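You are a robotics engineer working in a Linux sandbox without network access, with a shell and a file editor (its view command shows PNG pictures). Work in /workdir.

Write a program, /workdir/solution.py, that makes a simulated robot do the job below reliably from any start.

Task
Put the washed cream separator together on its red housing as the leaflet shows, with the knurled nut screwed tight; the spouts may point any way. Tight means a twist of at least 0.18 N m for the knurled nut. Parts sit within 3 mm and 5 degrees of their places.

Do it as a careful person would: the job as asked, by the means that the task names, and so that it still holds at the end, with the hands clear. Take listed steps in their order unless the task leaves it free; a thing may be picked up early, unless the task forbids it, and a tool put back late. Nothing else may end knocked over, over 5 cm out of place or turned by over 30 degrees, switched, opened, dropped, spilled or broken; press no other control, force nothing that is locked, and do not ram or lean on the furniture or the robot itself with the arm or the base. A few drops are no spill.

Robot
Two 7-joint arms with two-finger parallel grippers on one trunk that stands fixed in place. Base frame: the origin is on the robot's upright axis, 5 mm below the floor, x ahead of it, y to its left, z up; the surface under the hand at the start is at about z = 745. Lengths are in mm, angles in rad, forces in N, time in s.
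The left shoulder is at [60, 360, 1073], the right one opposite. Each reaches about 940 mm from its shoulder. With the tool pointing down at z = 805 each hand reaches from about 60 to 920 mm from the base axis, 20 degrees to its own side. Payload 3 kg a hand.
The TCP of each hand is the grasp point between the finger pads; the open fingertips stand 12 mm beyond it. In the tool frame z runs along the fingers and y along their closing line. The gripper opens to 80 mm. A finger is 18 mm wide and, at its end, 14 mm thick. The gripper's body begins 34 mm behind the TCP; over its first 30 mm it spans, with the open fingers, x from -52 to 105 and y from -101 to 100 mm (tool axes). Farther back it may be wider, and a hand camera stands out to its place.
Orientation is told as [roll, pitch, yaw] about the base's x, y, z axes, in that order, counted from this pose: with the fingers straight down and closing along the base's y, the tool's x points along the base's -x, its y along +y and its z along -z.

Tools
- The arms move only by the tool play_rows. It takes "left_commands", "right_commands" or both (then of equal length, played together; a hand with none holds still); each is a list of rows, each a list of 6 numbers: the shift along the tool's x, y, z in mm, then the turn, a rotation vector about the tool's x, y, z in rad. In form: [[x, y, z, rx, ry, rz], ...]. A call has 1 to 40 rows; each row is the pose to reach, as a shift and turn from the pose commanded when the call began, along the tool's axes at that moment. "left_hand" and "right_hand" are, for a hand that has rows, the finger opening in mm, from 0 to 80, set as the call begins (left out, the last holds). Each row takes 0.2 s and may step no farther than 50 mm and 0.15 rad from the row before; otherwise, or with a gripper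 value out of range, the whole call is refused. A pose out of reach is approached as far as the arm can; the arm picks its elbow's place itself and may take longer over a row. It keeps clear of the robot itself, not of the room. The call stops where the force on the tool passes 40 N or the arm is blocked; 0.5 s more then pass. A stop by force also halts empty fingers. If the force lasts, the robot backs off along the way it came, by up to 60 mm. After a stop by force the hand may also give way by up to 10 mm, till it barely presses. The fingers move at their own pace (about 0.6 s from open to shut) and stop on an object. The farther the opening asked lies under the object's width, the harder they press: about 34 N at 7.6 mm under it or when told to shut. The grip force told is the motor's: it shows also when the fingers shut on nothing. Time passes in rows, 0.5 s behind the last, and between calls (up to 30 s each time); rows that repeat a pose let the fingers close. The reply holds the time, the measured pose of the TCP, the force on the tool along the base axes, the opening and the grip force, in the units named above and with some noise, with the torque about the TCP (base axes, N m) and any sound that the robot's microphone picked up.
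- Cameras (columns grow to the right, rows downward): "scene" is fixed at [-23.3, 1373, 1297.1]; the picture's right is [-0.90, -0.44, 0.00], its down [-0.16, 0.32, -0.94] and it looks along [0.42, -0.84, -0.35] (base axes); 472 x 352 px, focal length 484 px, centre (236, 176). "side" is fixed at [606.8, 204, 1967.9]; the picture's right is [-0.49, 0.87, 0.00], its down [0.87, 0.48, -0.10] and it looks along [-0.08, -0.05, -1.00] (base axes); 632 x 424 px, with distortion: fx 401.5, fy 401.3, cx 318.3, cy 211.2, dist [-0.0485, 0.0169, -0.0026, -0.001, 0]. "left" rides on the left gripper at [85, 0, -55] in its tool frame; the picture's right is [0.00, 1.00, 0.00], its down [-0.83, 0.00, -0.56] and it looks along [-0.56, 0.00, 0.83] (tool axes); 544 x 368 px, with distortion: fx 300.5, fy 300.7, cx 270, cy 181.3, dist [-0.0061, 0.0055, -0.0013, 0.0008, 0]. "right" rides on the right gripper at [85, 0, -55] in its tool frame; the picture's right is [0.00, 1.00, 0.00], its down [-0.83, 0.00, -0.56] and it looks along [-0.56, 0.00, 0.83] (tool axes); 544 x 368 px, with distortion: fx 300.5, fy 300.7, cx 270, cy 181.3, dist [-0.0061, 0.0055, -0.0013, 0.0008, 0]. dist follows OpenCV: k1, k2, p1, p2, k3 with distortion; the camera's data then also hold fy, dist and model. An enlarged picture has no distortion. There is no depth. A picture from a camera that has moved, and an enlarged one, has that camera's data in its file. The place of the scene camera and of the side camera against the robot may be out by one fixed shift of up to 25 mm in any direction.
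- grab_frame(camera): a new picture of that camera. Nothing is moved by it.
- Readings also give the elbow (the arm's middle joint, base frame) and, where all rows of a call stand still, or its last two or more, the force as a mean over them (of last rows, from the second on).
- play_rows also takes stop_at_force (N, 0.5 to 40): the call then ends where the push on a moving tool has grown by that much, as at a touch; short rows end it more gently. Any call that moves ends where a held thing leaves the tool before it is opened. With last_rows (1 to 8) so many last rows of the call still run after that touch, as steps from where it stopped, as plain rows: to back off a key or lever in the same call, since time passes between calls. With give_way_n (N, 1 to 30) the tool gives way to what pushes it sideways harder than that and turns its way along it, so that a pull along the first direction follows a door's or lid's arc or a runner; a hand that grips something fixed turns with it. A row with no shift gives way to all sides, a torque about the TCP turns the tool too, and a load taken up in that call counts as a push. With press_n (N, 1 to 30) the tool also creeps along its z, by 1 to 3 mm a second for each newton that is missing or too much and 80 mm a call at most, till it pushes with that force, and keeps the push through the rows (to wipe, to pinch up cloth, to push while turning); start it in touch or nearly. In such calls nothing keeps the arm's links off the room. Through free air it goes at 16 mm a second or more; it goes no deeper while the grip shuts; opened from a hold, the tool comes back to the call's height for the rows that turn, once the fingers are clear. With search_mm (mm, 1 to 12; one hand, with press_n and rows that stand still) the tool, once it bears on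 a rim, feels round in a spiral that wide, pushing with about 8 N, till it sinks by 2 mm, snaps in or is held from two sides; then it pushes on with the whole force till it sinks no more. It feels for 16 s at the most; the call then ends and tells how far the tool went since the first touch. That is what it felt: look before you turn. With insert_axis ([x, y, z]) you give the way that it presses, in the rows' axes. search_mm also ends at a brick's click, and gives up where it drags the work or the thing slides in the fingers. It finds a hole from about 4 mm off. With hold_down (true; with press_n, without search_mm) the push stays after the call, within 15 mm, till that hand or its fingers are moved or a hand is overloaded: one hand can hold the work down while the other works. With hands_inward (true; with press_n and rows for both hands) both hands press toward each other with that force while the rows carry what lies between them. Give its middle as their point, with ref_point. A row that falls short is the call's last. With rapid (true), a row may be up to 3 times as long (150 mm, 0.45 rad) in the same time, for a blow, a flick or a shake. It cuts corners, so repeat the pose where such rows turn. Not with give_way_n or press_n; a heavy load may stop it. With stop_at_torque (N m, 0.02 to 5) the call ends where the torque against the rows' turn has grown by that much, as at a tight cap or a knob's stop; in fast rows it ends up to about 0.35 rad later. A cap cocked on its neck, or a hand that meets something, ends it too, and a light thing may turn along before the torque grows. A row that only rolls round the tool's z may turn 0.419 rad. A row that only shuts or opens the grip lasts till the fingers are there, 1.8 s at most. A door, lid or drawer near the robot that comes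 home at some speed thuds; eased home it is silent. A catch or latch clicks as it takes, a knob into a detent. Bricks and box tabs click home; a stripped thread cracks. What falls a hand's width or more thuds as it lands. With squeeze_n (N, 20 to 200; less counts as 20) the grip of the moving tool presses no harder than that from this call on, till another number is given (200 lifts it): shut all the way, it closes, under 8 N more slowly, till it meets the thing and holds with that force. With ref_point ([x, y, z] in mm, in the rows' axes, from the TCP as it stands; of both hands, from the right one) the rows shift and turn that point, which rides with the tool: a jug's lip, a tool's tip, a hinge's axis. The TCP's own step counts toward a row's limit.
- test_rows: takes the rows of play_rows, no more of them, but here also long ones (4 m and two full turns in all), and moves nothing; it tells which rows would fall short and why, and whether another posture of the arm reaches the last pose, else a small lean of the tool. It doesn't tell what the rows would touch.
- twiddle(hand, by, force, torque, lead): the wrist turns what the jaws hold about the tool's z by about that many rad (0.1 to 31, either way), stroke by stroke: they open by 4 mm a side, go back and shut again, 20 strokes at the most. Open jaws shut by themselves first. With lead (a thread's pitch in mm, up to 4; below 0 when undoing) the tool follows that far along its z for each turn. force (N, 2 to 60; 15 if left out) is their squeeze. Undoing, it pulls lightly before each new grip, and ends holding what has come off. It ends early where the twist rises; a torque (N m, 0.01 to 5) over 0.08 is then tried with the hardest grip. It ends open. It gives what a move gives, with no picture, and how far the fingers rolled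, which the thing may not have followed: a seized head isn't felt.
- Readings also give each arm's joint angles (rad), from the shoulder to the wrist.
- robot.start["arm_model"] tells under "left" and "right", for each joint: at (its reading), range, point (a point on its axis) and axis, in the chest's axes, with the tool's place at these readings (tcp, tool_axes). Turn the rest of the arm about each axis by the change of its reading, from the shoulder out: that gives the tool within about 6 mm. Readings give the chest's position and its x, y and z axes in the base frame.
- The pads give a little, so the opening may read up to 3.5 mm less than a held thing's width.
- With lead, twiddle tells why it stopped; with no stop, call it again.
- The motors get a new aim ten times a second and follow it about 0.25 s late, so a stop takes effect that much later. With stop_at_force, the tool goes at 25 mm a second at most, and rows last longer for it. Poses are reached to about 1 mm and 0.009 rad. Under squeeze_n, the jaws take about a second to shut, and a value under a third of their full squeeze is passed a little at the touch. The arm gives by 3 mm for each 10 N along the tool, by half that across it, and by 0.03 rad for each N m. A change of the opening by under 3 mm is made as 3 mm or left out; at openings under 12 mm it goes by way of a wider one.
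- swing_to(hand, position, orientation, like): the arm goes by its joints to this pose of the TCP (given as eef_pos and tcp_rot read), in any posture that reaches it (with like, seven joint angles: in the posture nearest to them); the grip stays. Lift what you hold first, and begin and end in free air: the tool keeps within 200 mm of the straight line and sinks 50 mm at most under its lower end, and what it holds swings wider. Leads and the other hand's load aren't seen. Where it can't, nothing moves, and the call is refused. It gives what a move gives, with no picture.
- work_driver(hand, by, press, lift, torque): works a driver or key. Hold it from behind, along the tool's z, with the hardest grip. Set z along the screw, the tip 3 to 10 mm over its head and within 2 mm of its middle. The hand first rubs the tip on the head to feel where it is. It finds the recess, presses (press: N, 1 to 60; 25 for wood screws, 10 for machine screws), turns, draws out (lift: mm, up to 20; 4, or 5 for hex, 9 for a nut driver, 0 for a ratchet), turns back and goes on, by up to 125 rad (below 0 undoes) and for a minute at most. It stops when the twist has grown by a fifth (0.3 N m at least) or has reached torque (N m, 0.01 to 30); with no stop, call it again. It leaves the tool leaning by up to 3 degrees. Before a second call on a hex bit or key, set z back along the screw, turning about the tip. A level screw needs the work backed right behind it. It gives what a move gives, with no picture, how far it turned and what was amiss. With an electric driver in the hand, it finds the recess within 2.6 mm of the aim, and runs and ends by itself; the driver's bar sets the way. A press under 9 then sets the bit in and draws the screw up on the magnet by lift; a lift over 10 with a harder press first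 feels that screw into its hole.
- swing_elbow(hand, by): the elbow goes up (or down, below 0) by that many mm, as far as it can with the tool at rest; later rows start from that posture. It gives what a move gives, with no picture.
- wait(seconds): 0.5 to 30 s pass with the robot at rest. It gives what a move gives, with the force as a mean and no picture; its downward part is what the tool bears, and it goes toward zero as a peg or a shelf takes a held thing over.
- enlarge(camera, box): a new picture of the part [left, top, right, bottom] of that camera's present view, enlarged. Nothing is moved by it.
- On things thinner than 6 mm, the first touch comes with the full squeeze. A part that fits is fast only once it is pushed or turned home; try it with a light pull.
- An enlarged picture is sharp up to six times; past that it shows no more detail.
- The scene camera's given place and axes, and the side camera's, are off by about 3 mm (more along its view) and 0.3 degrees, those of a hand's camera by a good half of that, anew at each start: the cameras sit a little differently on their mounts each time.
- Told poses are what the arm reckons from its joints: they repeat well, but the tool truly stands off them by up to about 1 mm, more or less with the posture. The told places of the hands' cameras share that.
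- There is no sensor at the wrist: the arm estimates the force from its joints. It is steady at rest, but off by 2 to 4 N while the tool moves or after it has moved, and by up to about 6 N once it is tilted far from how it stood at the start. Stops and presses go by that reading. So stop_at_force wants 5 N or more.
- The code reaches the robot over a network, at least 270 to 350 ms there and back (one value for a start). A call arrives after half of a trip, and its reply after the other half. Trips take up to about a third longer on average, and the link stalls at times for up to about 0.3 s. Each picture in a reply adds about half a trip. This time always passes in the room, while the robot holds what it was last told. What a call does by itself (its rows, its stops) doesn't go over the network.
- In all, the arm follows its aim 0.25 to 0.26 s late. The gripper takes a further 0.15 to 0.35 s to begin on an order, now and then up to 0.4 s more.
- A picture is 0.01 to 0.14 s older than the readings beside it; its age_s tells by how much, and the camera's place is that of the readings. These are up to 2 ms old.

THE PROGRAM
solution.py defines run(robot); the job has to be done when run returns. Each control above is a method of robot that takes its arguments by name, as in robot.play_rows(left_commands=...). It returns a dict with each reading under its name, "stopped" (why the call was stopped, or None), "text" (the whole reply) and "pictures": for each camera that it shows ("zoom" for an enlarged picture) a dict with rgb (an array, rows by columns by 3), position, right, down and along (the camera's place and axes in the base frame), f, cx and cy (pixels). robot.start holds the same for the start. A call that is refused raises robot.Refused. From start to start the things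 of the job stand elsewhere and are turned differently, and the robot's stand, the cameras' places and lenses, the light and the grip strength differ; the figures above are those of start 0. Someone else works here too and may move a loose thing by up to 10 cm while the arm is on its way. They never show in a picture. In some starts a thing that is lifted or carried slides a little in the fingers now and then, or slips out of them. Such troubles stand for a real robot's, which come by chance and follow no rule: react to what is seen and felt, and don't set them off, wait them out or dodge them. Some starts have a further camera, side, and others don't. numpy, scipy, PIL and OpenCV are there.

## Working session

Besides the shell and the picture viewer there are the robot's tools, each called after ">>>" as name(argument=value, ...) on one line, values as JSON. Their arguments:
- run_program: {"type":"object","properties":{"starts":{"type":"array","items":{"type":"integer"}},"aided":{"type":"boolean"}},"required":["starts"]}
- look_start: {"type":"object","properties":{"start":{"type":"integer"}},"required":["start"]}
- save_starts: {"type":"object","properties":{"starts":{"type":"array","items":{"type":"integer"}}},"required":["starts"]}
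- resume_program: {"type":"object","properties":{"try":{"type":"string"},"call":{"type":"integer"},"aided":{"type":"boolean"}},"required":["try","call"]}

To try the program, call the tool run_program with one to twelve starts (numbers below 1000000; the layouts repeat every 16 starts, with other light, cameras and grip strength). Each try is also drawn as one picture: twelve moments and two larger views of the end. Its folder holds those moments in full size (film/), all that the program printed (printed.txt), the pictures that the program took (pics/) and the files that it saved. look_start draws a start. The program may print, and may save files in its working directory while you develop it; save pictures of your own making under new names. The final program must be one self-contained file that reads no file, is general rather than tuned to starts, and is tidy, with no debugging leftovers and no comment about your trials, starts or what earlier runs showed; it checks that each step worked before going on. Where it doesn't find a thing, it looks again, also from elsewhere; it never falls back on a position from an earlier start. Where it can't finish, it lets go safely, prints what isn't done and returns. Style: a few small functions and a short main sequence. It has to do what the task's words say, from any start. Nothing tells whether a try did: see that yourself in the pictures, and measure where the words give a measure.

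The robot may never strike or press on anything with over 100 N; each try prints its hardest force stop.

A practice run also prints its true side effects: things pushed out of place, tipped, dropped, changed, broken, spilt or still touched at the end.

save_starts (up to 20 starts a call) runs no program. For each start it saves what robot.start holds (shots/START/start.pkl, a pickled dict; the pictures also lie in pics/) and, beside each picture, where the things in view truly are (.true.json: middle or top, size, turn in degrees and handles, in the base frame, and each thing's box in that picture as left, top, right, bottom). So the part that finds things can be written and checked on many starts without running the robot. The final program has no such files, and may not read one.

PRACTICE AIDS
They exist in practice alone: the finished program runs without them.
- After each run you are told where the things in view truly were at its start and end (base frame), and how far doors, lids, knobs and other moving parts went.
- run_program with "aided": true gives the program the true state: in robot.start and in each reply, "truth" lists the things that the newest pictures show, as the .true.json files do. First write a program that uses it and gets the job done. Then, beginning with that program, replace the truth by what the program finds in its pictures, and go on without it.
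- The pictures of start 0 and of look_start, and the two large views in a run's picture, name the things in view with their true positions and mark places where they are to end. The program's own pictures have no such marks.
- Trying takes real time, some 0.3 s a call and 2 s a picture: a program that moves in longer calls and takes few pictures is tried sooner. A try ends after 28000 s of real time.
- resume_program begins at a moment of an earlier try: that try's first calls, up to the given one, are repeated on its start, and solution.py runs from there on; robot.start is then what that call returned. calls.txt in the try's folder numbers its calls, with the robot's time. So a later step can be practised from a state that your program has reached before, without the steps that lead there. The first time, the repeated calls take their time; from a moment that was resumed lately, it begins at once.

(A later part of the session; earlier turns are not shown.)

```bash
cd /workdir && cat src/a_parts.py src/d_bench.py
```

```text
"""Assemble the cream separator on its red housing, in the leaflet's order.

Every part is a solid of revolution. The hand cameras find it by fitting its circular
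edges: on the table, again in the fingers, and once more on its seat.
Poses are 4 x 4 matrices in the base frame (mm); a part's origin is the middle of its foot.
"""
from collections import Counter
from contextlib import suppress
from dataclasses import dataclass, replace
from functools import cached_property, lru_cache
from itertools import combinations, product

import cv2
import numpy as np
from scipy.spatial.transform import Rotation

RNG = np.random.default_rng(0)


class Trouble(Exception):
    """A step did not work."""


# ---------------------------------------------------------------- poses

def pose(place=(0, 0, 0), turn=(0, 0, 0)):
    matrix = np.eye(4)
    matrix[:3, :3], matrix[:3, 3] = Rotation.from_rotvec(turn).as_matrix(), place
    return matrix


def apply(matrix, points):
    return np.asarray(points) @ matrix[:3, :3].T + matrix[:3, 3]


def raised(matrix, by):
    return pose((0, 0, by)) @ matrix


def turn_of(matrix):
    return Rotation.from_matrix(matrix[:3, :3]).as_rotvec()


def yaw_of(matrix):
    return np.arctan2(-matrix[0, 1], matrix[1, 1])


def turned(matrix, by):
    """The pose turned on the spot about the upright."""
    return pose(matrix[:3, 3], (0, 0, by)) @ pose(-matrix[:3, 3]) @ matrix


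def tilt_of(matrix):
    return np.arccos(np.clip(matrix[2, 2], -1, 1))


def unit(vectors):
    return vectors / np.maximum(np.linalg.norm(vectors, axis=-1, keepdims=True), 1e-9)


def apart(a, b):
    """Level distance between two poses."""
    return np.hypot(*(a - b)[:2, 3])


def circles(rims, count):
    """Points and tangents of level circles, given as (radius, height)."""
    angle = np.linspace(0, 2 * np.pi, count, endpoint=False)
    outward = np.column_stack([np.cos(angle), np.sin(angle), 0 * angle])
    return np.vstack([outward * r + (0, 0, z) for r, z in rims]), np.tile(np.cross((0, 0, 1), outward), (len(rims), 1))


inv = np.linalg.inv
DOWN = pose(turn=(0, np.pi, 0))


# ---------------------------------------------------------------- the parts

@dataclass
class Grip:
    radius: float           # of the wall that is pinched; 0 for a grip across the middle
    height: float           # of the contact on the part
    beyond: float           # how far beyond the TCP the contact lies
    width: float            # what the opening reads with the part held
    opening: float
    lean: float = 0.3       # the most that the tool may lean to gain reach
    slant: float = 0.0      # of the wall

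    def depth(self, part):
        """How far the fingertips reach down past the part's top."""
        return part.height - self.height + 12 - self.beyond

    def tool(self, at, yaw, side=1, lean=0.0):
        """The tool's pose for this grip on a part at `at`."""
        facing = at @ pose(turn=(0, 0, yaw - yaw_of(at)))
        wall = pose((0, side * self.radius, self.height), (-side * self.slant, 0, 0))
        return facing @ wall @ pose(turn=(0, -lean, 0)) @ DOWN @ pose((0, 0, -self.beyond))


@dataclass
class Bar:
    """A spout's pipe, or the rest under the ring: a block along the part's x."""
    low: tuple
    high: tuple
    hues: tuple

    def distances(self, points):
        outside = np.maximum(self.low - points, points - self.high)
        return np.linalg.norm(np.maximum(outside, 0), axis=-1) + np.minimum(outside.max(-1), 0)


@dataclass(eq=False)
class Part:
    name: str
    outline: list           # cross-section, as (radius, height)
    rims: list              # the circles that show as edges
    grips: list             # the last one is for where it lies right on the table
    hues: tuple = None      # None for grey, white and black
    bar: Bar = None
    cord: float = 0.0       # radius of a round section about the rims

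    def upturned(self, rims, grip):
        outline = [(r, self.height - z) for r, z in self.outline]
        return Part(f"upturned {self.name}", outline, rims, [grip], self.hues)

    @property
    def radius(self):
        return max(r for r, _ in self.outline)

    @property
    def height(self):
        return max(z for _, z in self.outline)

    @cached_property
    def points(self):
        body, _ = circles(self.outline, 16)
        if self.cord or not self.bar:
            return body
        return np.vstack([body, np.linspace(self.bar.low, np.multiply(self.bar.high, (1, 1, 0)), 8)])

    @cached_property
    def section(self):
        """Signed distance to the outline, at four cells to the mm, from 40 mm under the foot."""
        solid = np.zeros((900, 640), np.uint8)
        cv2.fillPoly(solid, [np.round(np.add(self.outline, (0, 40)) * 4).astype(np.int32)], 1)
        return (cv2.distanceTransform(1 - solid, cv2.DIST_L2, 5) - cv2.distanceTransform(solid, cv2.DIST_L2, 5)) / 4

    def distances(self, points):
        x, y, z = np.moveaxis(points, -1, 0)
        row, column = np.clip((z + 40) * 4 + 0.5, 0, 899), np.clip(np.hypot(x, y) * 4 + 0.5, 0, 639)
        to_body = self.section[row.astype(int), column.astype(int)]
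        return np.minimum(to_body, self.bar.distances(points)) if self.bar else to_body


RED, ORANGE, WOOD, YELLOW, BLUE = (-30, 28), (3, 52), (8, 80), (26, 92), (188, 255)
HOUSING = Part("housing",
               [(0, 0), (80, 0), (80, 40), (60, 85), (60, 115), (55, 115), (55, 85), (16, 85), (16, 93), (5, 93),
                (5, 107), (3, 111), (0, 111)],
               [(60, 115), (55, 115), (16, 93), (3, 111)], [], RED)
BASE = Part("bowl base",
            [(0, 0), (37.8, 0), (37.8, 15.5), (35, 15.5), (35, 6), (24, 6), (13, 21), (10, 21), (10, 66), (8, 68),
             (8, 84), (6.3, 86), (0, 86)],
            [(37.8, 14.8), (24.2, 6), (4.6, 86), (37.8, 0)], [Grip(0, 55, 3, 19.6, 40)])
RING = Part("rubber ring", [(29, 2.4), (31.5, 0), (34, 2.4), (31.5, 4.8)], [(31.4, 2.4)],
            [Grip(31.4, 2.4, 6.5, 5.2, 12, lean=0.6, slant=0.25), Grip(31.4, 2.4, 8.5, 5.2, 14)],
            bar=Bar((-45, -11, -12), (45, 11, 0), WOOD), cord=2.4)
DISC = Part("cone disc",
            [(26, 0), (27.7, 0.5), (16.1, 15.2), (14.6, 15.2), (14.6, 19), (10.8, 19), (10.8, 13.5), (16, 13.2)],
            [(10.8, 19), (14.6, 19), (27.7, 0.5)], [Grip(0, 18, 10.6, 28, 42, lean=0.1)])
NECKED = Part("necked disc", [(26, 0), (27.7, 0.5), (14.5, 16.5), (14.5, 33), (10.8, 33), (10.8, 14), (15, 14)],
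              [(10.8, 33), (14.5, 33), (27.7, 0.5)], [Grip(0, 27, 5.5, 28.7, 46, lean=0.6)])
HOOD = Part("bowl hood",
            [(31, 0), (34, 0), (34, 26), (19, 46), (19, 62), (8.7, 62), (8.7, 58), (16, 58), (16, 45), (31, 25)],
            [(8.7, 62), (19, 62), (19, 46), (34, 26), (34, 0)], [Grip(0, 54, 6, 37.4, 56)])
NUT = Part("knurled nut", [(8.2, 0), (16, 0), (16, 12), (8.2, 12)],
           [(8.2, 12), (16, 12), (16.2, 0)], [Grip(0, 9, 6.5, 31.5, 46)], YELLOW)
SKIM = Part("skim milk spout",
            [(42, 0), (54, 0), (54, 7), (58, 7), (58, 37), (55, 37), (55, 10), (42, 10), (42, 21), (33.7, 33),
             (31.3, 33), (39, 21)],
            [(58, 37), (55, 37), (31.3, 33), (58, 7)], [Grip(56.5, 34, 8.5, 3.4, 12)],
            BLUE, Bar((60, -10, 4), (146, 10, 28), BLUE))
CREAM = Part("cream spout",
             [(35, 0), (54, 0), (54, 7), (58, 7), (58, 45), (55, 45), (55, 10), (35, 10), (25.5, 24), (23, 24),
              (32, 10)],
             [(58, 45), (55, 45), (23, 24), (58, 7)], [Grip(56.5, 37, 4, 3.4, 14)],
             YELLOW, Bar((60, -10, 4), (146, 10, 28), YELLOW))
CHAMBER = Part("float chamber",
               [(5, 7), (51, 7), (51, 0), (54, 0), (54, 4), (58, 4), (58, 43), (55, 43), (55, 10), (32, 10), (32, 29),
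                (29, 29), (29, 10), (5, 10)],
               [(58, 43), (55, 43), (32, 29), (29, 29)], [Grip(56.5, 35, 4, 3.2, 14)])
FLOAT = Part("float", [(0, 0), (24, 0), (26, 3), (26, 14), (22, 17), (7, 17), (7, 29), (0, 29)],
             [(26, 14), (7, 29), (26, 3)], [Grip(0, 25, 7.8, 13, 21)], ORANGE)
TANK = Part("milk tank",
            [(4.5, 6), (51, 6), (51, 0), (54, 0), (54, 7), (58, 7), (92.3, 38), (110.3, 115), (115.2, 115),
             (115.2, 118), (107.2, 118), (89.5, 38.5), (55.5, 9), (4.5, 9)],
            [(115.2, 118), (107.2, 118), (4.5, 9), (89.5, 38.5), (92.3, 38)],
            [Grip(104.3, 98, 3, 3.6, 36, lean=0.1, slant=0.235)])

# What may land upside down when it slips from the fingers, and the part that it is.
UPTURNED = {DISC.upturned([(27.7, 18.5), (16, 5.8), (10.8, 4.3)], Grip(0, 18.5, 5, 55, 68)): DISC,
            NUT.upturned([(9.4, 12), (16, 12), (16.2, 0)], Grip(0, 9, 9, 31.5, 42)): NUT}

# The leaflet's steps: each part, and the height of its seat over the housing's foot
# (for the nut: where it has just taken its thread).
STEPS = [(BASE, 93), (RING, 99), (DISC, 102), (DISC, 108), (DISC, 114), (DISC, 120), (NECKED, 126), (HOOD, 103),
         (NUT, 174), (SKIM, 108), (CREAM, 138), (CHAMBER, 176), (FLOAT, 186), (TANK, 212)]


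@dataclass(eq=False)
class Thing:
    """A part at a pose, and the share of its edges that a picture showed there."""
    part: Part
    at: np.ndarray
    support: float = 0.0

    @property
    def kind(self):
        """The part that it is, whichever way up it lies."""
        return UPTURNED.get(self.part, self.part)

    @property
    def top(self):
        return self.at[2, 3] + self.part.height

    def distances(self, points):
        return self.part.distances(apply(inv(self.at), points))


# ---------------------------------------------------------------- what is where

ROUGH_TABLE = 745   # only to begin the search with: the housing's foot gives the true height

# Places to look down on, which between them cover what the hands can reach.
LOOKOUTS = [(400, 380), (640, 250), (400, -330), (640, -220), (420, -20), (640, -450), (420, 20), (600, 560)]


def overlaps(thing, others):
    return any(apart(thing.at, other.at) < max(thing.part.radius, other.part.radius) for other in others)


class Bench:
    """The two hands, the stack from the housing up, and the loose things that have been seen."""

    def __init__(self, robot):
        self.hands = [Hand(robot, "left"), Hand(robot, "right")]
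        self.stack, self.loose = [], []
        self.on_table = []  # where things have been seen standing
        self.bars = {}      # where a bar is that stays behind when its part is taken: the ring's rest
        self.axes = {}      # for each hand: where it has seen the housing
        self.yaws = {}      # for each part: which way it was turned over the stack
        self.tries = 0      # how often the present step has been begun before

    @property
    def steps(self):
        """The steps that are still to be done."""
        return STEPS[len(self.stack[1:]):]

    @property
    def table(self):
        return self.stack[0].at[2, 3] if self.stack else ROUGH_TABLE

    @property
    def clear(self):
        """The level over which nothing is in the way."""
        return max([self.table + TANK.height] + [thing.top for thing in self.stack]) + 20

    @property
    def rim(self):
        """The uppermost of the parts that make up the stack's outer wall."""
        return [thing for thing in self.stack if thing.part.radius > 50][-1]

    def seat(self, height):
        return pose((*self.rim.at[:2, 3], self.table + height))

    def other(self, hand):
        return self.hands[hand is self.hands[0]]

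    def nearer(self, at):
        return min(self.hands, key=lambda hand: apart(hand.rest, at))

    def park(self, hand):
        if np.linalg.norm(hand.aim - hand.rest) > 12:
            hand.travel(pose((130, 0, 0)) @ hand.rest, self.clear)
            hand.fold()

    def go(self, hand, goal, opening=None):
        self.park(self.other(hand))
        hand.travel(goal, self.clear, opening)

    def lowered(self, hand, tool):
        """The pose at the least height at which the hand and its load keep clear of everything."""
        by_stack = apart(tool @ hand.load.at, self.rim.at) < HOUSING.radius + hand.load.part.radius + 15
        tool = hand.over(raised(tool, -500), self.clear if by_stack else self.table + 22)
        points = np.vstack([apply(tool, hand.points()), hand.wrist_points(tool)])
        near = [thing for thing in self.stack + self.loose if apart(thing.at, tool) < 400]
        lifts = [next((lift + 8 for lift in np.arange(thing.top - self.table, -8, -8)
                       if thing.distances(points + (0, 0, lift)).min() < 18), 0) for thing in near]
        return raised(tool, max([0, *lifts]))

    def over_table(self, at):
        """Whether a place lies amid those where things have stood: there the table is sure to be."""
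        amid = cv2.convexHull(np.float32([place[:2, 3] for place in self.on_table]))
        return cv2.pointPolygonTest(amid, at[:2, 3].tolist(), False) >= 0

    def hazard(self, hand, tool):
        """How bad a pose is for carrying: over another thing, off the table, or hard to reach."""
        at, radius = tool @ hand.load.at, hand.load.part.radius
        over_thing = any(apart(at, thing.at) < radius + thing.part.radius for thing in self.loose)
        return over_thing + 2 * (not self.over_table(at)) + min(hand.strain(tool), 5)

    def carry(self, hand, goal):
        """Take the load to the goal, round or low over whatever lies on the way, so that a fall does no harm."""
        straight, ways = [hand.aim, *lines(hand.route(hand.aim, goal), 30)], []
        aside = unit(np.cross((goal - hand.aim)[:3, 3], (0, 0, 1)))
        for bulge in range(-100, 101, 25):
            shifts = bulge * np.sin(np.linspace(0, np.pi, len(straight)))
            bent = [pose(aside * shift) @ tool for shift, tool in zip(shifts, straight)]
            ways.append((sum(self.hazard(hand, tool) for tool in bent) + (bulge / 80) ** 2, bent))
        path = [self.lowered(hand, tool) for tool in min(ways, key=lambda way: way[0])[1]]
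        heights = [tool[2, 3] for tool in path]
        path = [raised(tool, max(heights[max(i - 1, 0):i + 2]) - heights[i]) for i, tool in enumerate(path)]
        hand.move(*path[:-1], goal, step=35)
        hand.anchor()

    def has_lost(self, part):
        """Whether the next step takes such a part, and one of them is unaccounted for."""
        missing = Counter(due for due, _ in self.steps) - Counter(thing.kind for thing in self.loose)
        return bool(self.stack) and part in missing and part is self.steps[0][0]

    def search(self, parts):
        """Look down from one place after the other. Tells whether all these parts have been seen."""
        places = LOOKOUTS + [(x + 50, y - 110) for x, y in LOOKOUTS]
        while Counter(parts) - Counter(thing.kind for thing in self.loose):
            if not places:
                return False
            self.scan(places.pop(0))
        return True

    def scan(self, place):
        """Look down on a place and note the things that are new."""
        hand = self.hands[int(place[1] < 0)]
        way = np.array((place[0], max(place[1], -380))) - hand.shoulder[:2]
        post = pose((*hand.shoulder[:2] + unit(way) * np.clip(np.hypot(*way), 330, 600), self.table + 400))
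        self.go(hand, turned(post, hand.bearing(pose((*place, 0)))) @ pose(turn=(0, 0.25, 0)) @ DOWN, 80)
        view = hand.look()
        parts = Counter([HOUSING] + [part for part, _ in STEPS]) - Counter(thing.part for thing in self.stack)
        parts.update(upturned for upturned, part in UPTURNED.items() if self.has_lost(part))
        guesses = [guess for part in parts for guess in candidates(view, part, self.table) if guess.support > 0.5]
        guesses.sort(key=lambda guess: -guess.support)
        tried, misses = [], 0
        for guess in guesses:
            known = self.stack + self.loose
            if misses > 3 or guess in tried or overlaps(guess, known) or len(rim_points(view, guess, known)[0]) < 80:
                continue
            rivals = [rival for rival in guesses if rival.support > guess.support - 0.2
                      and apart(rival.at, guess.at) < 40]
            tried += rivals
            close = hand.look_at(*rivals)
            best = max((self.examine(close, rival) for rival in rivals), key=lambda thing: thing.support)
            if best.support < 0.75 or overlaps(best, known):
                misses += 1
            elif best := along_bar(view, best):
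                self.note(best)

    def examine(self, view, guess):
        """Fit a guess to a closer picture. A lost part may have fallen, and so may lie tilted."""
        tilts = (0, 0.2) if self.has_lost(guess.kind) else (0,)
        seen = fit_freely(view, guess, [(4, 4, 6, tilt, tilt, 0) for tilt in tilts], self.stack + self.loose)
        if tilt_of(seen.at) > 0.05:     # its distance is then unsure, but it has to touch the table
            sight, lowest = (seen.at - view.camera)[:3, 3], apply(seen.at, seen.part.points)[:, 2].min()
            seen.at = pose(sight / sight[2] * (self.table - lowest)) @ seen.at
        return seen

    def note(self, thing):
        self.loose.append(thing)
        self.on_table.append(thing.at)
        on_rest = not self.stack or tilt_of(thing.at) < 0.05 and thing.at[2, 3] > self.table + 6
        if thing.part is RING and on_rest:
            self.bars[RING] = thing.at

    def round_stack(self, hand, *posts):
        """Take the hand to one pose after the other that looks on the next seat, beginning with these."""
        part, height = self.steps[0]
        for yaw in (0, 0.6, -0.6):
            over = turned(self.seat(height + part.height + 85), hand.bearing(self.rim.at) + yaw)
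            leaning = [over @ pose((-20 - 150 * lean, 0, 0), (0, -lean, 0)) @ DOWN for lean in (0, 0.15, 0.3)]
            posts += (min(leaning, key=hand.strain),)
        for post in posts:
            self.go(hand, hand.over(post, self.clear), 80)
            yield post

    def measure_stack(self, hand, *posts):
        if not any(self.follow_rim(hand.look_at(self.rim), (3, 3, 3, 0, 0, 0)) for _ in self.round_stack(hand, *posts)):
            raise Trouble(f"the {self.rim.part.name} does not show from close by")

    def follow_rim(self, view, spread, load=()):
        """Shift the stack to where this picture shows its rim, if it shows enough of it."""
        others = [thing for thing in (*load, *self.stack) if thing is not self.rim]
        seen = fit(view, self.rim, spread, others)
        if seen.support < 0.7 or len(rim_points(view, seen, others)[0]) < 50:
            return False
        shift = pose((seen.at - self.rim.at)[:3, 3])
        for thing in self.stack:
            thing.at = shift @ thing.at
        return True

    def follow_pipes(self, view):
        """Turn the spouts on the stack to where this picture shows their pipes."""
        for part in (SKIM, CREAM):
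            if seen := along_bar(view, Thing(part, self.seat(dict(STEPS)[part]))):
                self.yaws[part] = yaw_of(seen.at)
        for thing in self.stack:
            thing.at = turned(thing.at, self.yaws.get(thing.part, 0) - yaw_of(thing.at))

    def free_places(self, part):
        """Places for a part on the table, in front of the housing."""
        grid = product(range(300, int(self.rim.at[0, 3]), 25), range(-700, 700, 25), [self.table])
        places = filter(self.over_table, map(pose, grid))
        around = circles([(r, 10) for r in np.linspace(0, part.radius, 6)], 24)[0]
        return [place for place in places if clearance(apply(place, around), self.stack + self.loose) > 25]
```

```bash
cd /workdir && cat src/e_plan.py src/g_main.py; cat mk.sh; sed -n '/PLAN bowl hood/,/SEAT bowl hood/p' runs/052_start307/log.txt | cut -c1-330
```

```text
# ---------------------------------------------------------------- choosing a grip

@dataclass
class Plan:
    cost: float
    hand: Hand
    grip: Grip
    take: np.ndarray    # the tool's pose where the part is taken
    give: np.ndarray    # and where it is put


def cheapest(options, complaint):
    """The best of the options, each of which begins with its cost."""
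    cost, *option = min(options, key=lambda option: option[0], default=[np.inf])
    if cost == np.inf:
        raise Trouble(complaint)
    return option


def effort(bench, hand, tool, opening, things):
    """How awkward it is to come down on this pose among the things; infinite where it can't be done."""
    strain = max(hand.strain(at) for at in (tool, raised(tool, 60), hand.over(tool, bench.clear + 30)))
    if strain == np.inf:
        return strain
    near = [thing for thing in things if apart(thing.at, tool) < 330]
    swept = np.vstack([apply(raised(tool, by), hand_points(opening)) for by in (0, 30, 60, 90, 120)])
    room = min(clearance(swept, near), clearance(hand.wrist_points(tool), near))
    dip = max(0, bench.table - swept[:, 2].min())    # by which the table would stop the hand short
    if room <= 3 or dip > 9:
        return np.inf
    return strain + 0.25 * hand.roll(tool) ** 2 + 3 * max(0, 1 - room / 25) ** 2 + dip


def ways_to_grip(bench, hand, grip, at, side, lean, things):
    """The possible (effort, tool pose) for one kind of grip, all ways round."""
    tools = [grip.tool(at, hand.bearing(at) + hand.sign * roll, side, lean) for roll in np.arange(-3.25, 1.6, 0.25)]
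    whim = 0.15 * min(bench.tries, 4)      # after a failure, another way should get its turn
    rated = [(effort(bench, hand, tool, grip.opening, things) + whim * RNG.random(), tool) for tool in tools]
    return [way for way in rated if way[0] < np.inf]


def bar_cost(bench, thing, grip, take, give):
    """The fingers should miss a thing's bar, and a pipe should not end up over things still to be taken."""
    bar = thing.part.bar
    if not bar:
        return 0
    room = bar.distances(apply(inv(bench.bars.get(thing.part, thing.at)) @ take, hand_points(grip.opening))).min()
    tip = give @ inv(take) @ thing.at @ pose(bar.high)
    over = [max(0, 1 - (apart(tip, other.at) - other.part.radius) / 130) for other in bench.loose]
    return max(0, 4 - room) + 4 * sum(over) * (thing.part is not RING)


def plan_carry(bench, thing, target, upright=False):
    """The easiest way for one hand to bring the thing to the target, or None."""
    grip, plans = thing.part.grips[0 if thing.at[2, 3] > bench.table + 6 else -1], []
    around = [bench.loose + bench.stack * int(apart(at, bench.rim.at) > 30) for at in (thing.at, target)]
    slack = 0.1 * np.clip(bench.tries - 1, 0, 3) + 0.01     # a last resort for what lies out of the way
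    leans = [lean for lean in np.arange(-6, 7) / 10 if abs(lean) <= (0 if upright else grip.lean + slack)]
    for hand, side, lean in product(bench.hands, (1, -1) if grip.radius else (1,), leans):
        if min(hand.sign * thing.at[1, 3], hand.sign * target[1, 3]) < -230:
            continue
        takes = ways_to_grip(bench, hand, grip, thing.at, side, lean, around[0])
        gives = takes and ways_to_grip(bench, hand, grip, target, side, lean, around[1])
        leaning = 4 * abs(lean) + 30 * max(0, abs(lean) - grip.lean)
        for (taking, take), (giving, give) in product(takes, gives):
            cost = taking + giving + leaning + bar_cost(bench, thing, grip, take, give)
            plans.append(Plan(cost + apart(take, hand.rest) / 1000, hand, grip, take, give))
    return min(plans, key=lambda plan: plan.cost, default=None)


def plan_relay(bench, thing, seat):
    """Where no hand reaches both the thing and its seat: the way to a place from which one does."""
    handy = pose((520, 60 * bench.nearer(seat).sign, 0))
    options = []
    for place in sorted(bench.free_places(thing.part), key=lambda place: apart(place, handy))[:48:6]:
        onward = plan_carry(bench, Thing(thing.part, place), seat, upright=thing.part is NUT)
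        plan = onward and plan_carry(bench, thing, place)
        if plan:
            options.append((plan.cost + onward.cost, plan, place))
    return cheapest(options, f"the {thing.part.name} is out of reach")


def plan_set_down(bench, hand):
    """The tool's pose and the place for putting the hand's load back on the table."""
    part, things, ways = hand.load.part, bench.stack + bench.loose, []
    for place, yaw in product(bench.free_places(part), np.arange(8) * np.pi / 4):
        tool = turned(place, yaw) @ inv(hand.load.at)
        if clearance(apply(turned(place, yaw), part.points), things) > 20:
            ways.append((effort(bench, hand, tool, 40, things) + apart(tool, hand.rest) / 500, tool, place))
    return cheapest(ways, "there is no free place on the table")


# ---------------------------------------------------------------- the job

def survey(bench):
    """Calibrate the hand cameras, then find the housing and the parts."""
    for hand in bench.hands:
        hand.travel(hand.rest, bench.table + 330)
        hand.calibrate()
    if not bench.search([HOUSING] + [part for part, _ in STEPS]) and not bench.search([HOUSING]):
        raise Trouble("the housing is not to be seen")
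    bench.stack = [next(thing for thing in bench.loose if thing.part is HOUSING)]
    bench.loose.remove(bench.rim)
    bench.measure_stack(bench.nearer(bench.rim.at))


def bring(bench, thing, height):
    """Bring a thing to its seat, or a step nearer to it."""
    part, seat = thing.part, bench.seat(height)
    plan = plan_carry(bench, thing, seat, upright=part is NUT)
    if not plan:
        plan, place = plan_relay(bench, thing, seat)
        take(bench, thing, plan)
        set_down(bench, plan.hand, plan.give, place)
        return
    hand = plan.hand
    if part is TANK:    # it will hide its seat, so measure that now, from where the hand will be
        bench.measure_stack(hand, raised(plan.give, 10))
    take(bench, thing, plan)
    if part is NUT and tilt_of(DOWN @ hand.load.at) > 0.04:
        raise Trouble("it sits too crooked in the fingers to take its thread")
    lower_on_seat(bench, hand, plan.give, height)
    if part is NUT:
        spin(hand)
    let_go(hand)
    if check_seat(bench, hand) not in bench.stack:
        raise Trouble("it does not show on its seat")


def pick_up(bench, thing):
    """Take the thing in whatever way is easiest. Gives the hand that has it."""
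    plan = plan_carry(bench, thing, thing.at)
    if not plan:
        raise Trouble(f"the {thing.part.name} is out of reach")
    take(bench, thing, plan)
    return plan.hand


def free_hand(bench, hand):
    """Put down what the hand still holds. Over the stack, fingers that have lost it may have shut on the shaft."""
    with suppress(Trouble):
        hand.look_at_load(bench.stack)
        set_down(bench, hand, *plan_set_down(bench, hand))
    with suppress(Trouble):
        if hand.load and hand.opening > 1.5 and apart(hand.aim, bench.rim.at) > 40:
            hand.feel(raised(hand.aim, bench.table + 12 - hand.aim[2, 3]))
    if hand.load:
        let_go(hand)


def free_hands(bench):
    for hand in bench.hands:
        if hand.load:
            free_hand(bench, hand)


def inspect_seat(bench, hand):
    """Look for the next part from several sides. Gives it if it sits well, or if two pictures agree on how it lies."""
    sights = []
    for _ in bench.round_stack(hand):
        bench.follow_pipes(hand.look())
        sights.append(check_seat(bench, hand))
        if sights[-1] in bench.stack:
            return sights[-1]
    return next((b for a, b in combinations(filter(None, sights), 2) if apart(a.at, b.at) < 3), None)


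def clear_stack(bench, hand):
    """Find what sits well on the stack, and lay on the table what is askew, from the top down."""
    bench.loose = [thing for thing in bench.loose if apart(thing.at, bench.rim.at) > 60]
    while True:
        seen = inspect_seat(bench, hand)
        if seen in bench.stack:
            return
        if seen:
            pick_up(bench, seen)
            free_hands(bench)
        if bench.rim.part is HOUSING:
            return
        bench.stack.pop()


def look_again(bench, hand, place):
    """After trouble at a place: free the hands and see how things stand there."""
    free_hands(bench)
    if apart(place, bench.rim.at) < 170:
        clear_stack(bench, hand)
    if bench.steps:
        bench.scan((max(place[0, 3] - 100, 250), place[1, 3]))


def fetch(bench, part, height):
    """Bring the nearest such part on, or first set it the right way up."""
    things = [thing for thing in bench.loose if thing.kind is part]
    thing = min(things, key=lambda thing: apart(thing.at, bench.rim.at))
    bench.loose.remove(thing)
    if thing.part is part:
        bring(bench, thing, height)
    else:
        hand_over(bench, pick_up(bench, thing), part)
        free_hands(bench)


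def install(bench):
    """Try the next step till the stack has grown by its part, or has had to be taken down further."""
    (part, height), level, mishap = bench.steps[0], len(bench.stack), None
    for bench.tries in range(10):
        try:
            if mishap:
                look_again(bench, *mishap)
                mishap = None
            if len(bench.stack) == level:
                if not bench.search([part]):
                    print(f"{part.name}: it is nowhere to be seen standing on the table")
                    break
                fetch(bench, part, height)
            if len(bench.stack) != level:
                return
        except Trouble as trouble:
            print(f"{part.name}: {trouble}")
            hand = max(bench.hands, key=lambda hand: hand.reply["time_s"])
            mishap = mishap or (hand, hand.pose)
    raise Trouble(f"the {part.name} could not be put in its place")


def assemble(bench):
    for _ in range(3 * len(STEPS)):
        part, _ = bench.steps[0]
        install(bench)
        if part is NUT:
            screw_tight(bench)
        if not bench.steps:
            return
    raise Trouble("the parts do not stay on their seats")


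def run(robot):
    bench = Bench(robot)
    try:
        survey(bench)
        assemble(bench)
        print("The separator is put together.")
    except (Trouble, robot.Refused) as trouble:
        print(f"Stopped: {trouble}. Not put on:", ", ".join(part.name for part, _ in bench.steps))
    with suppress(Trouble, robot.Refused):
        free_hands(bench)
        for hand in bench.hands:
            bench.park(hand)
cat src/[a-y]_*.py "$@" > solution.py
  363 PLAN bowl hood [607.6 297.5] ('left', 'cost 1.19', 'rolls 0.00 0.00', 'lean 0.20')
  367   fold right took 1.7 None [-0.5  0.5 -0.3] [ 0.  -0.8  0.1  2.6  0.   1.3  0.1]
  372   v64 approach<take bowl hood [605.5 296.5 730.1] tilt 0.0 d [-2.2 -1.   4. ] q 0.88 op 56.2
  379   feel left -0.3 [0.5 0.8 0. ]  [ 0.8 -0.1  1.5]
  379 TROUBLE left stopped in row 1 (left hand): the force on the tool passed its limit at 40 N (the readings are from after the stop); the commanded pose is now the measured one [603.8 296.3 790.6] goal [603.7 295.9 789.7] [ 0.1 -0.5  0.4] 37.6 [ 0.1  0.5  0.   2.3 -0.   0.1  0. ]
  382   feel left 1.0 [0.1 0.7 0.8]  [-0.3  0.3  2.4]
  386 PRINT bowl hood: stopped in row 1 (left hand): the force on the tool passed its limit at 40 N (the readings are from after the stop); the commanded pose is now the measured one
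  390   v65 examine<scan bowl hood [607.3 298.5 725.7] tilt 0.0 d [ 4.1 -0.1 -5. ] q 0.83 op 80.0
  390   v65 examine<scan bowl hood [607.  298.5 725.5] tilt 0.4 d [ 3.8 -0.1 -5.1] q 0.86 op 80.0
  390 SCAN (np.float64(500.29999999999995), np.float64(296.8)) 7 cpu 58
  390 PLAN bowl hood [607.3 298.5] ('left', 'cost 1.24', 'rolls 0.00 0.00', 'lean 0.20')
  396   v66 approach<take bowl hood [605.1 296.3 730. ] tilt 0.0 d [-2.2 -2.2  4.3] q 0.83 op 56.0
  396   v66 approach<take bowl hood [604.5 296.3 729.9] tilt 0.9 d [-2.8 -2.2  4.2] q 0.86 op 56.0
  399   v67 approach<take bowl hood [605.3 296.3 730.3] tilt 0.0 d [0.2 0.1 0.3] q 0.88 op 56.0
  404   feel left 0.7 [ 0.7 -0.3  0.6]  [ 0.9 -0.2  1.4]
  408 TROUBLE left stopped in row 1 (left hand): the force on the tool passed its limit at 40 N (the readings are from after the stop); the commanded pose is now the measured one [604.2 297.  789.7] goal [603.7 296.8 789.5] [ 0.5 -0.2 -0.8] 47.6 [ 0.1  0.5  0.   2.3 -0.   0.1  0. ]
  410   feel left -0.4 [-0.5 -0.1 -0. ]  [0.8 0.9 0.9]
  414 PRINT bowl hood: stopped in row 1 (left hand): the force on the tool passed its limit at 40 N (the readings are from after the stop); the commanded pose is now the measured one
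  418   v68 examine<scan bowl hood [607.6 299.  725.6] tilt 0.0 d [ 3.2 -0.8 -5. ] q 0.85 op 79.6
  418   v68 examine<scan bowl hood [607.3 298.8 725.6] tilt 0.4 d [ 2.9 -1.  -5.1] q 0.88 op 79.6
  418 SCAN (np.float64(499.70000000000005), np.float64(297.2)) 7 cpu 62
  418 PLAN bowl hood [607.6 299. ] ('left', 'cost 1.30', 'rolls 0.00 0.25', 'lean 0.20')
  425   v69 approach<take bowl hood [605.3 296.8 730.4] tilt 0.0 d [-2.3 -2.2  4.8] q 0.83 op 55.6
  425   v69 approach<take bowl hood [604.8 296.9 730.1] tilt 0.9 d [-2.8 -2.1  4.5] q 0.86 op 55.6
  428   v70 approach<take bowl hood [605.5 296.9 730.2] tilt 0.0 d [ 0.2  0.1 -0.2] q 0.85 op 55.6
  433   feel left -0.1 [0.3 0.2 0.3]  [ 0.1 -0.7  0.4]
  437   v71 look_at_load<take bowl hood [604.8 297.3 752.5] tilt 0.3 d [-0.7  0.2  0.9] q 0.81 op 37.6
  437   v71 look_at_load<take bowl hood [604.9 297.3 752.5] tilt 0.3 d [-0.6  0.2  0.8] q 0.81 op 37.6
  437   v71 look_at_load<take bowl hood [604.9 297.3 752.5] tilt 0.3 d [-0.6  0.2  0.8] q 0.81 op 37.6
  446   v72 look_at_load<line_up bowl hood [ 718.  -114.8  929. ] tilt 0.2 d [ 0.3 -0.1 -0.1] q 0.87 op 37.6
  446   v72 follow_rim<line_up housing [ 716.9 -113.7  729.4] tilt 0.0 d [-0.6  1.  -1.2] q 0.96 op 37.6
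  459   feel left 0.5 [ 0.2 -0.9  0.7]  [0.7 0.8 1. ]
  459   v73 look_at_load<lower_on_seat bowl hood [ 716.8 -114.1  833.9] tilt 0.3 d [-0.5  0.3  0.2] q 0.96 op 37.6
  464   v74 check_seat<bring bowl hood [ 716.8 -113.9  833.4] tilt 0.8 d [-0.2 -0.2  1. ] q 0.90 op 55.6
  464 SEAT bowl hood True cpu 67
```

```bash
cd /workdir && ls runs/052_start307 runs | head -80; grep -n -B3 -A2 "40 N" runs/052_start307/calls.txt | cut -c1-420; cat hooks.py
```

```text
runs:
002_start0
003_start0
005_start0
006_start0
006_start1
006_start14
006_start15
006_start2
006_start3
006_start8
007_start0
008_start0
009_start0
010_start0
011_start0
012_start0
013_start0
014_start0
015_start0
016_start0
017_start0
018_start0
018_start1
018_start6
019_start0
019_start1
019_start2
019_start6
020_start10
020_start11
020_start12
020_start13
020_start14
020_start15
020_start3
020_start4
020_start5
020_start7
020_start8
020_start9
021_start10
021_start11
021_start16
021_start17
021_start18
021_start4
021_start7
021_start8
022_start19
022_start20
022_start21
022_start22
022_start23
022_start24
022_start25
022_start26
022_start27
022_start28
022_start29
022_start30
023_start20
024_start31
024_start32
024_start33
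024_start34
024_start35
024_start36
024_start37
024_start38
024_start39
024_start42
024_start43
024_start44
025_start34
026_start34
027_start34
028_start20
028_start23
028_start25


import pickle,sys,time
np.set_printoptions(precision=1,suppress=True,linewidth=200)
LOG=open('log.txt','w'); NOW=[0,0]
def log(*a): print('%5.0f'%NOW[0],*a,file=LOG,flush=True)
_print=print
def print(*a,**k):
    _print(*a,**k)
    if 'file' not in k: log('PRINT',*a)
def _wrap(owner,name,after):
    f=owner[name] if isinstance(owner,dict) else getattr(owner,name)
    def g(*a,**k):
        try: r=f(*a,**k)
        except Trouble as e:
            if name=='play': log('TROUBLE',a[0].side,str(e)[:200],a[0].pose[:3,3],'goal',a[1][-1][:3,3],a[0].reading('contact_force'),a[0].opening,a[0].reading('joint angles'))
            raise
        after(r,*a,**k); return r
    owner.__setitem__(name,g) if isinstance(owner,dict) else setattr(owner,name,g)
def _who():
    f=sys._getframe(3); n=[]
    while f and len(n)<2:
        if f.f_code.co_name not in('g','fit_freely','<genexpr>','<listcomp>'): n.append(f.f_code.co_name)
        f=f.f_back
    return n
def _fit(r,view,thing,*a,**k):
    w=_who()
    if not hasattr(view,'n'): NOW[1]+=1; view.n=NOW[1]; view.b=[]; view.name=w[0]
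    view.b.append((r.part.name,r.at))
    pickle.dump(dict(pic=dict(rgb=view.rgb,f=view.f,cx=view.middle[0],cy=view.middle[1]),camera=view.camera,tool=view.tool,opening=view.opening,bodies=view.b),open(f'v{view.n:03d}_{view.name}.pkl','wb'))
    log('  v%d'%view.n,'<'.join(w),r.part.name,r.at[:3,3],'tilt %.1f'%np.degrees(tilt_of(r.at)),'d',(r.at-thing.at)[:3,3],'q %.2f'%r.support,'op',view.opening)
def _play(r,h,poses,*a,**k):
    NOW[0]=h.reply['time_s']
def _plan(r,bench,thing,target,**k):
    if _who()[0]!='plan_relay': log('PLAN',thing.part.name,thing.at[:2,3],r and (r.hand.side,'cost %.2f'%r.cost,'rolls %.2f %.2f'%(r.hand.roll(r.take),r.hand.roll(r.give)),'lean %.2f'%(np.pi-tilt_of(r.take))))
G=globals()
_wrap(G,'fit',_fit); _wrap(Hand,'play',_play); _wrap(G,'plan_carry',_plan)
_wrap(G,'plan_relay',lambda r,*a:log('RELAY',r[0].hand.side,r[1][:2,3],'cost %.2f'%r[0].cost))
_wrap(Hand,'feel',lambda r,h,g:log('  feel left %.1f'%r,(h.pose-g)[:3,3],'touch' if h.reply['stopped'] else '',h.reading('contact_force')))
_wrap(Hand,'calibrate',lambda r,h:log('calib',(h.mount-h.told_mount)[:3,3]))
_wrap(G,'twist',lambda r,*a:log('TWIST',r))
_wrap(G,'check_seat',lambda r,b,h:log('SEAT',r and r.part.name,r in b.stack,'cpu %.0f'%time.process_time()))
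_wrap(Bench,'scan',lambda r,b,p:log('SCAN',p,len(b.loose),'cpu %.0f'%time.process_time()))

_wrap(Hand,'fold',lambda r,h:log('  fold',h.side,'took %.1f'%(h.reply['time_s']-NOW[0]),h.reply['stopped'],(h.pose-h.rest)[:3,3],h.reading('joint angles')))
_wrap(G,'enter_rim',lambda r,b,h,z,o:log('ENTER',h.load.part.name,r,'%.1f'%off_seat(h.load.part,h.held,b.seat(z+4))))
```

```bash
cd /workdir && grep -h -B1 "TROUBLE.*force on the tool passed" runs/*/log.txt | sed 's/(the readings are from after the stop); the commanded pose is now the measured one//' | cut -c1-260 | tail -60; grep -l "TROUBLE.*force on the tool passed" runs/*/log.txt
```

```text
  218 TROUBLE right stopped in row 13 (right hand): the force on the tool passed its limit at 40 N  [ 386.4 -341.3  771.7] goal [ 386.4 -341.3  768.3] [ 2.2 -0.4 -0.4] 16.0 [ 0.1  0.2  0.   2.9  0.   0.  -0. ]
--
  302 PRINT cone disc: the cone disc is not held as it should be
  304 TROUBLE right stopped in row 13 (right hand): the force on the tool passed its limit at 81 N  [ 509.6 -300.5  816.9] goal [ 511.1 -300.3  794.7] [ 0.1  0.4 -0.1] 14.5 [ 0.1  0.3  0.   2.5 -0.   0.3 -0.1]
--
  329   v50 approach<take cone disc [ 478.5 -428.4  736.3] tilt 0.0 d [-0.2 -0.6  2.5] q 0.99 op 42.0
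  335 TROUBLE right stopped in row 1 (right hand): the force on the tool passed its limit at 40 N  [ 478.4 -428.4  768.7] goal [ 478.5 -428.4  770.3] [-0.2 -0.4  0.6] 16.0 [-0.1  0.4 -0.1  2.6  0.1  0.2 -0.1]
--
  312   v48 approach<take cone disc [ 606.9 -298.8  748.4] tilt 0.0 d [-0.8  0.8  0.6] q 0.96 op 42.1
  318 TROUBLE right stopped in row 11 (right hand): the force on the tool passed its limit at 40 N  [ 606.3 -298.7  781.3] goal [ 605.9 -298.8  778.7] [-1.1 -0.7  1.4] 16.1 [ 0.1  0.5  0.   2.3 -0.   0.3  0. ]
--
  672   v86 follow_rim<line_up skim milk spout [710.5 -55.8 844.7] tilt 0.0 d [-0.   0.2  0. ] q 0.90 op 3.4
  678 TROUBLE right stopped in row 7 (right hand): the force on the tool passed its limit at 51 N  [686.4  -5.8 915.5] goal [686.9  -4.  914.4] [-0.4 -0.1 -0.2] 4.0 [ 0.6  0.7 -0.1  1.5  0.1  1.   0. ]
--
  393   v60 follow_rim<line_up housing [754.8  37.7 740. ] tilt 0.0 d [ 1.3 -0.4  0. ] q 0.98 op 37.2
  405 TROUBLE left stopped in row 6 (left hand): the force on the tool passed its limit at 59 N  [755.   37.1 904.1] goal [754.   37.9 901.7] [-3.   0.5  3.7] 37.2 [ 0.4  0.9  0.1  1.2 -0.1  1.1  0.1]
--
  867   v112 look_at_load<take float [549.3 300.4 762.9] tilt 0.7 d [-0.2  0.5 -0. ] q 0.97 op 12.4
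  867 TROUBLE left stopped in row 12 (left hand): the force on the tool passed its limit at 49 N  [648.8 136.  789. ] goal [ 725.9   19.1 1012.7] [-4.5  1.3 -2.8] 12.4 [ 0.2  0.6  0.1  2.  -0.1  0.3  0. ]
--
  756   feel left 0.3 [-0.6  0.4 -0.1]  [-1.5 -2.  -1. ]
  760 TROUBLE left stopped in row 1 (left hand): the force on the tool passed its limit at 42 N  [346.1 365.8 780.7] goal [346.6 365.3 780. ] [-2.4 -0.8 -0.9] 12.8 [-0.   0.1  0.   2.9 -0.   0.3  0. ]
  762   feel left 0.0 [0.6 0.5 0.1]  [-2.5 -1.   3. ]
  762 TROUBLE left stopped in row 3 (left hand): the force on the tool passed its limit at 55 N  [346.9 365.7 780.3] goal [346.6 365.3 780. ] [-1.2 -1.3 -2. ] 20.6 [-0.   0.1  0.   2.9 -0.   0.3  0. ]
--
  965   feel left 0.5 [ 0.1  0.9 -0.1]  [-0.4 -0.8  1.2]
  969 TROUBLE right stopped in row 1 (right hand): the force on the tool passed its limit at 40 N  [ 720.8 -114.5  915.4] goal [ 720.9 -114.9  916.4] [-0.5 -1.3  0.4] 5.2 [0.4 0.6 0.  1.5 0.  1.  0.2]
--
  677   v86 follow_rim<line_up skim milk spout [691.5  -5.3 854.9] tilt 0.0 d [ 0.2 -0.2  0. ] q 0.90 op 3.7
  683 TROUBLE right stopped in row 5 (right hand): the force on the tool passed its limit at 40 N  [690.6  49.7 933.5] goal [690.4  51.2 930.1] [-2.9 -5.6  2.5] 4.0 [ 0.5  0.8  0.2  1.2 -0.1  1.1  0.6]
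--
  878   feel left 0.9 [ 0.  -0.2 -1.2]  [-1.2 -0.6 -0.3]
  878 TROUBLE right stopped in row 1 (right hand): the force on the tool passed its limit at 345 N  [ 661.9   60.3 1023.5] goal [664.   48.4 937. ] [-4.3 -0.4 11.5] 10.8 [ 0.5  0.6  0.1  1.3 -0.1  1.1  0.1]
--
 1484   v190 look_at_load<take float [557.  305.3 768.6] tilt 1.0 d [-0.2  0.7  0.3] q 0.97 op 12.7
 1484 TROUBLE left stopped in row 10 (left hand): the force on the tool passed its limit at 48 N  [612.1 173.7 799.3] goal [ 677.5   28.5 1022.4] [ 1.8  1.9 -2.4] 12.7 [ 0.2  0.5  0.1  2.1 -0.1  0.4 -0. ]
--
 1518   v194 look_at_load<take float [555.9 304.9 769.1] tilt 0.9 d [-0.6  0.8 -0.1] q 0.97 op 13.0
 1518 TROUBLE left stopped in row 11 (left hand): the force on the tool passed its limit at 42 N  [618.  165.7 832.6] goal [ 688.1    5.9 1022.4] [-6.3  7.5 -1. ] 13.0 [ 0.2  0.5  0.1  2.1 -0.   0.5 -0.2]
--
 1558   v198 look_at_load<take float [555.8 304.3 768.4] tilt 0.8 d [-0.2 -0.1 -0.3] q 0.97 op 13.0
 1558 TROUBLE left stopped in row 8 (left hand): the force on the tool passed its limit at 57 N  [600.6 209.9 797.7] goal [ 668.4   50.3 1022.7] [-4.   3.8 -1.8] 13.0 [ 0.1  0.5  0.2  2.2 -0.1  0.4  0.3]
--
  734   feel left 0.4 [-0.4 -0.4  0. ]  [-1.  -0.1 -0.1]
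  738 TROUBLE right stopped in row 1 (right hand): the force on the tool passed its limit at 48 N  [707.8 -59.4 925.3] goal [707.2 -59.4 926.1] [-0.5 -1.  -2. ] 3.7 [ 0.3  0.7  0.2  1.5 -0.1  1.   0.2]
--
  253   feel left 0.6 [-0.  -0.4 -0.3]  [ 0.2  1.9 -1.4]
  254 TROUBLE right stopped in row 1 (right hand): the force on the tool passed its limit at 40 N  [ 412.6 -535.   773.2] goal [ 412.5 -534.8  773.5] [-0.5  1.7 -2. ] 28.1 [-0.9  0.3  0.3  2.7 -0.6  0.2  0.7]
--
  321   feel left 0.2 [0.3 0.2 0.2]  [ 2.  -0.5 -0.8]
  324 TROUBLE right stopped in row 1 (right hand): the force on the tool passed its limit at 40 N  [ 582.2 -299.3  758.7] goal [ 582.  -300.   758.5] [1.5 1.2 0. ] 27.7 [ 0.1  0.5  0.   2.3 -0.1  0.3  0. ]
--
  571   v12 fit_freely<approach knurled nut [ 734.5 -103.   744. ] tilt 11.8 d [ 2.   4.8 -1.3] q 0.92 op 46.0
  571 TROUBLE right stopped in row 1 (right hand): the force on the tool passed its limit at 51 N  [ 730.8 -107.2  801.6] goal [ 730.7 -103.8  802.3] [-1.6 -2.4  3. ] 46.0 [ 0.2  0.8  0.2  1.8 -0.   0.2 -0.8]
--
  379   feel left -0.3 [0.5 0.8 0. ]  [ 0.8 -0.1  1.5]
  379 TROUBLE left stopped in row 1 (left hand): the force on the tool passed its limit at 40 N  [603.8 296.3 790.6] goal [603.7 295.9 789.7] [ 0.1 -0.5  0.4] 37.6 [ 0.1  0.5  0.   2.3 -0.   0.1  0. ]
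--
  404   feel left 0.7 [ 0.7 -0.3  0.6]  [ 0.9 -0.2  1.4]
  408 TROUBLE left stopped in row 1 (left hand): the force on the tool passed its limit at 40 N  [604.2 297.  789.7] goal [603.7 296.8 789.5] [ 0.5 -0.2 -0.8] 47.6 [ 0.1  0.5  0.   2.3 -0.   0.1  0. ]
runs/018_start1/log.txt
runs/019_start1/log.txt
runs/020_start13/log.txt
runs/020_start4/log.txt
runs/020_start5/log.txt
runs/020_start7/log.txt
runs/020_start8/log.txt
runs/021_start7/log.txt
runs/022_start27/log.txt
runs/022_start28/log.txt
runs/024_start36/log.txt
runs/028_start23/log.txt
runs/029_start25/log.txt
runs/031_start25/log.txt
runs/032_start46/log.txt
runs/032_start51/log.txt
runs/039_start214/log.txt
runs/052_start307/log.txt
```

```bash
cd /workdir && ls runs/052_start307 | grep -v pkl; head -5 runs/052_start307/calls.txt | cut -c1-300; awk '$0 ~ /^ *[0-9]/' runs/052_start307/calls.txt | grep -n -E " (37[0-9]|38[0-6]|40[0-9]|41[0-4])\.[0-9]" | cut -c1-260 | head -50; cat runs/052_start307/printed.txt
```

```text
calls.txt
film
film.png
log.txt
pics
printed.txt
solution.py
1 3.1 s play_rows
2 5.0 s play_rows
3 5.4 s enlarge
4 7.1 s play_rows
5 9.2 s play_rows
200:200 371.9 s play_rows
201:201 372.2 s enlarge
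202:202 374.4 s play_rows
203:203 375.7 s play_rows
204:204 376.9 s play_rows
205:205 379.4 s play_rows
206:206 380.8 s play_rows
207:207 382.1 s play_rows
208:208 383.9 s play_rows
209:209 386.2 s play_rows
218:218 401.4 s play_rows
219:219 403.9 s play_rows
220:220 405.2 s play_rows
221:221 406.4 s play_rows
222:222 407.7 s play_rows
223:223 409.0 s play_rows
224:224 410.2 s play_rows
225:225 412.1 s play_rows
226:226 414.4 s play_rows
cone disc: the cone disc is no longer where it was
bowl hood: stopped in row 1 (left hand): the force on the tool passed its limit at 40 N (the readings are from after the stop); the commanded pose is now the measured one
bowl hood: stopped in row 1 (left hand): the force on the tool passed its limit at 40 N (the readings are from after the stop); the commanded pose is now the measured one
The separator is put together.
```

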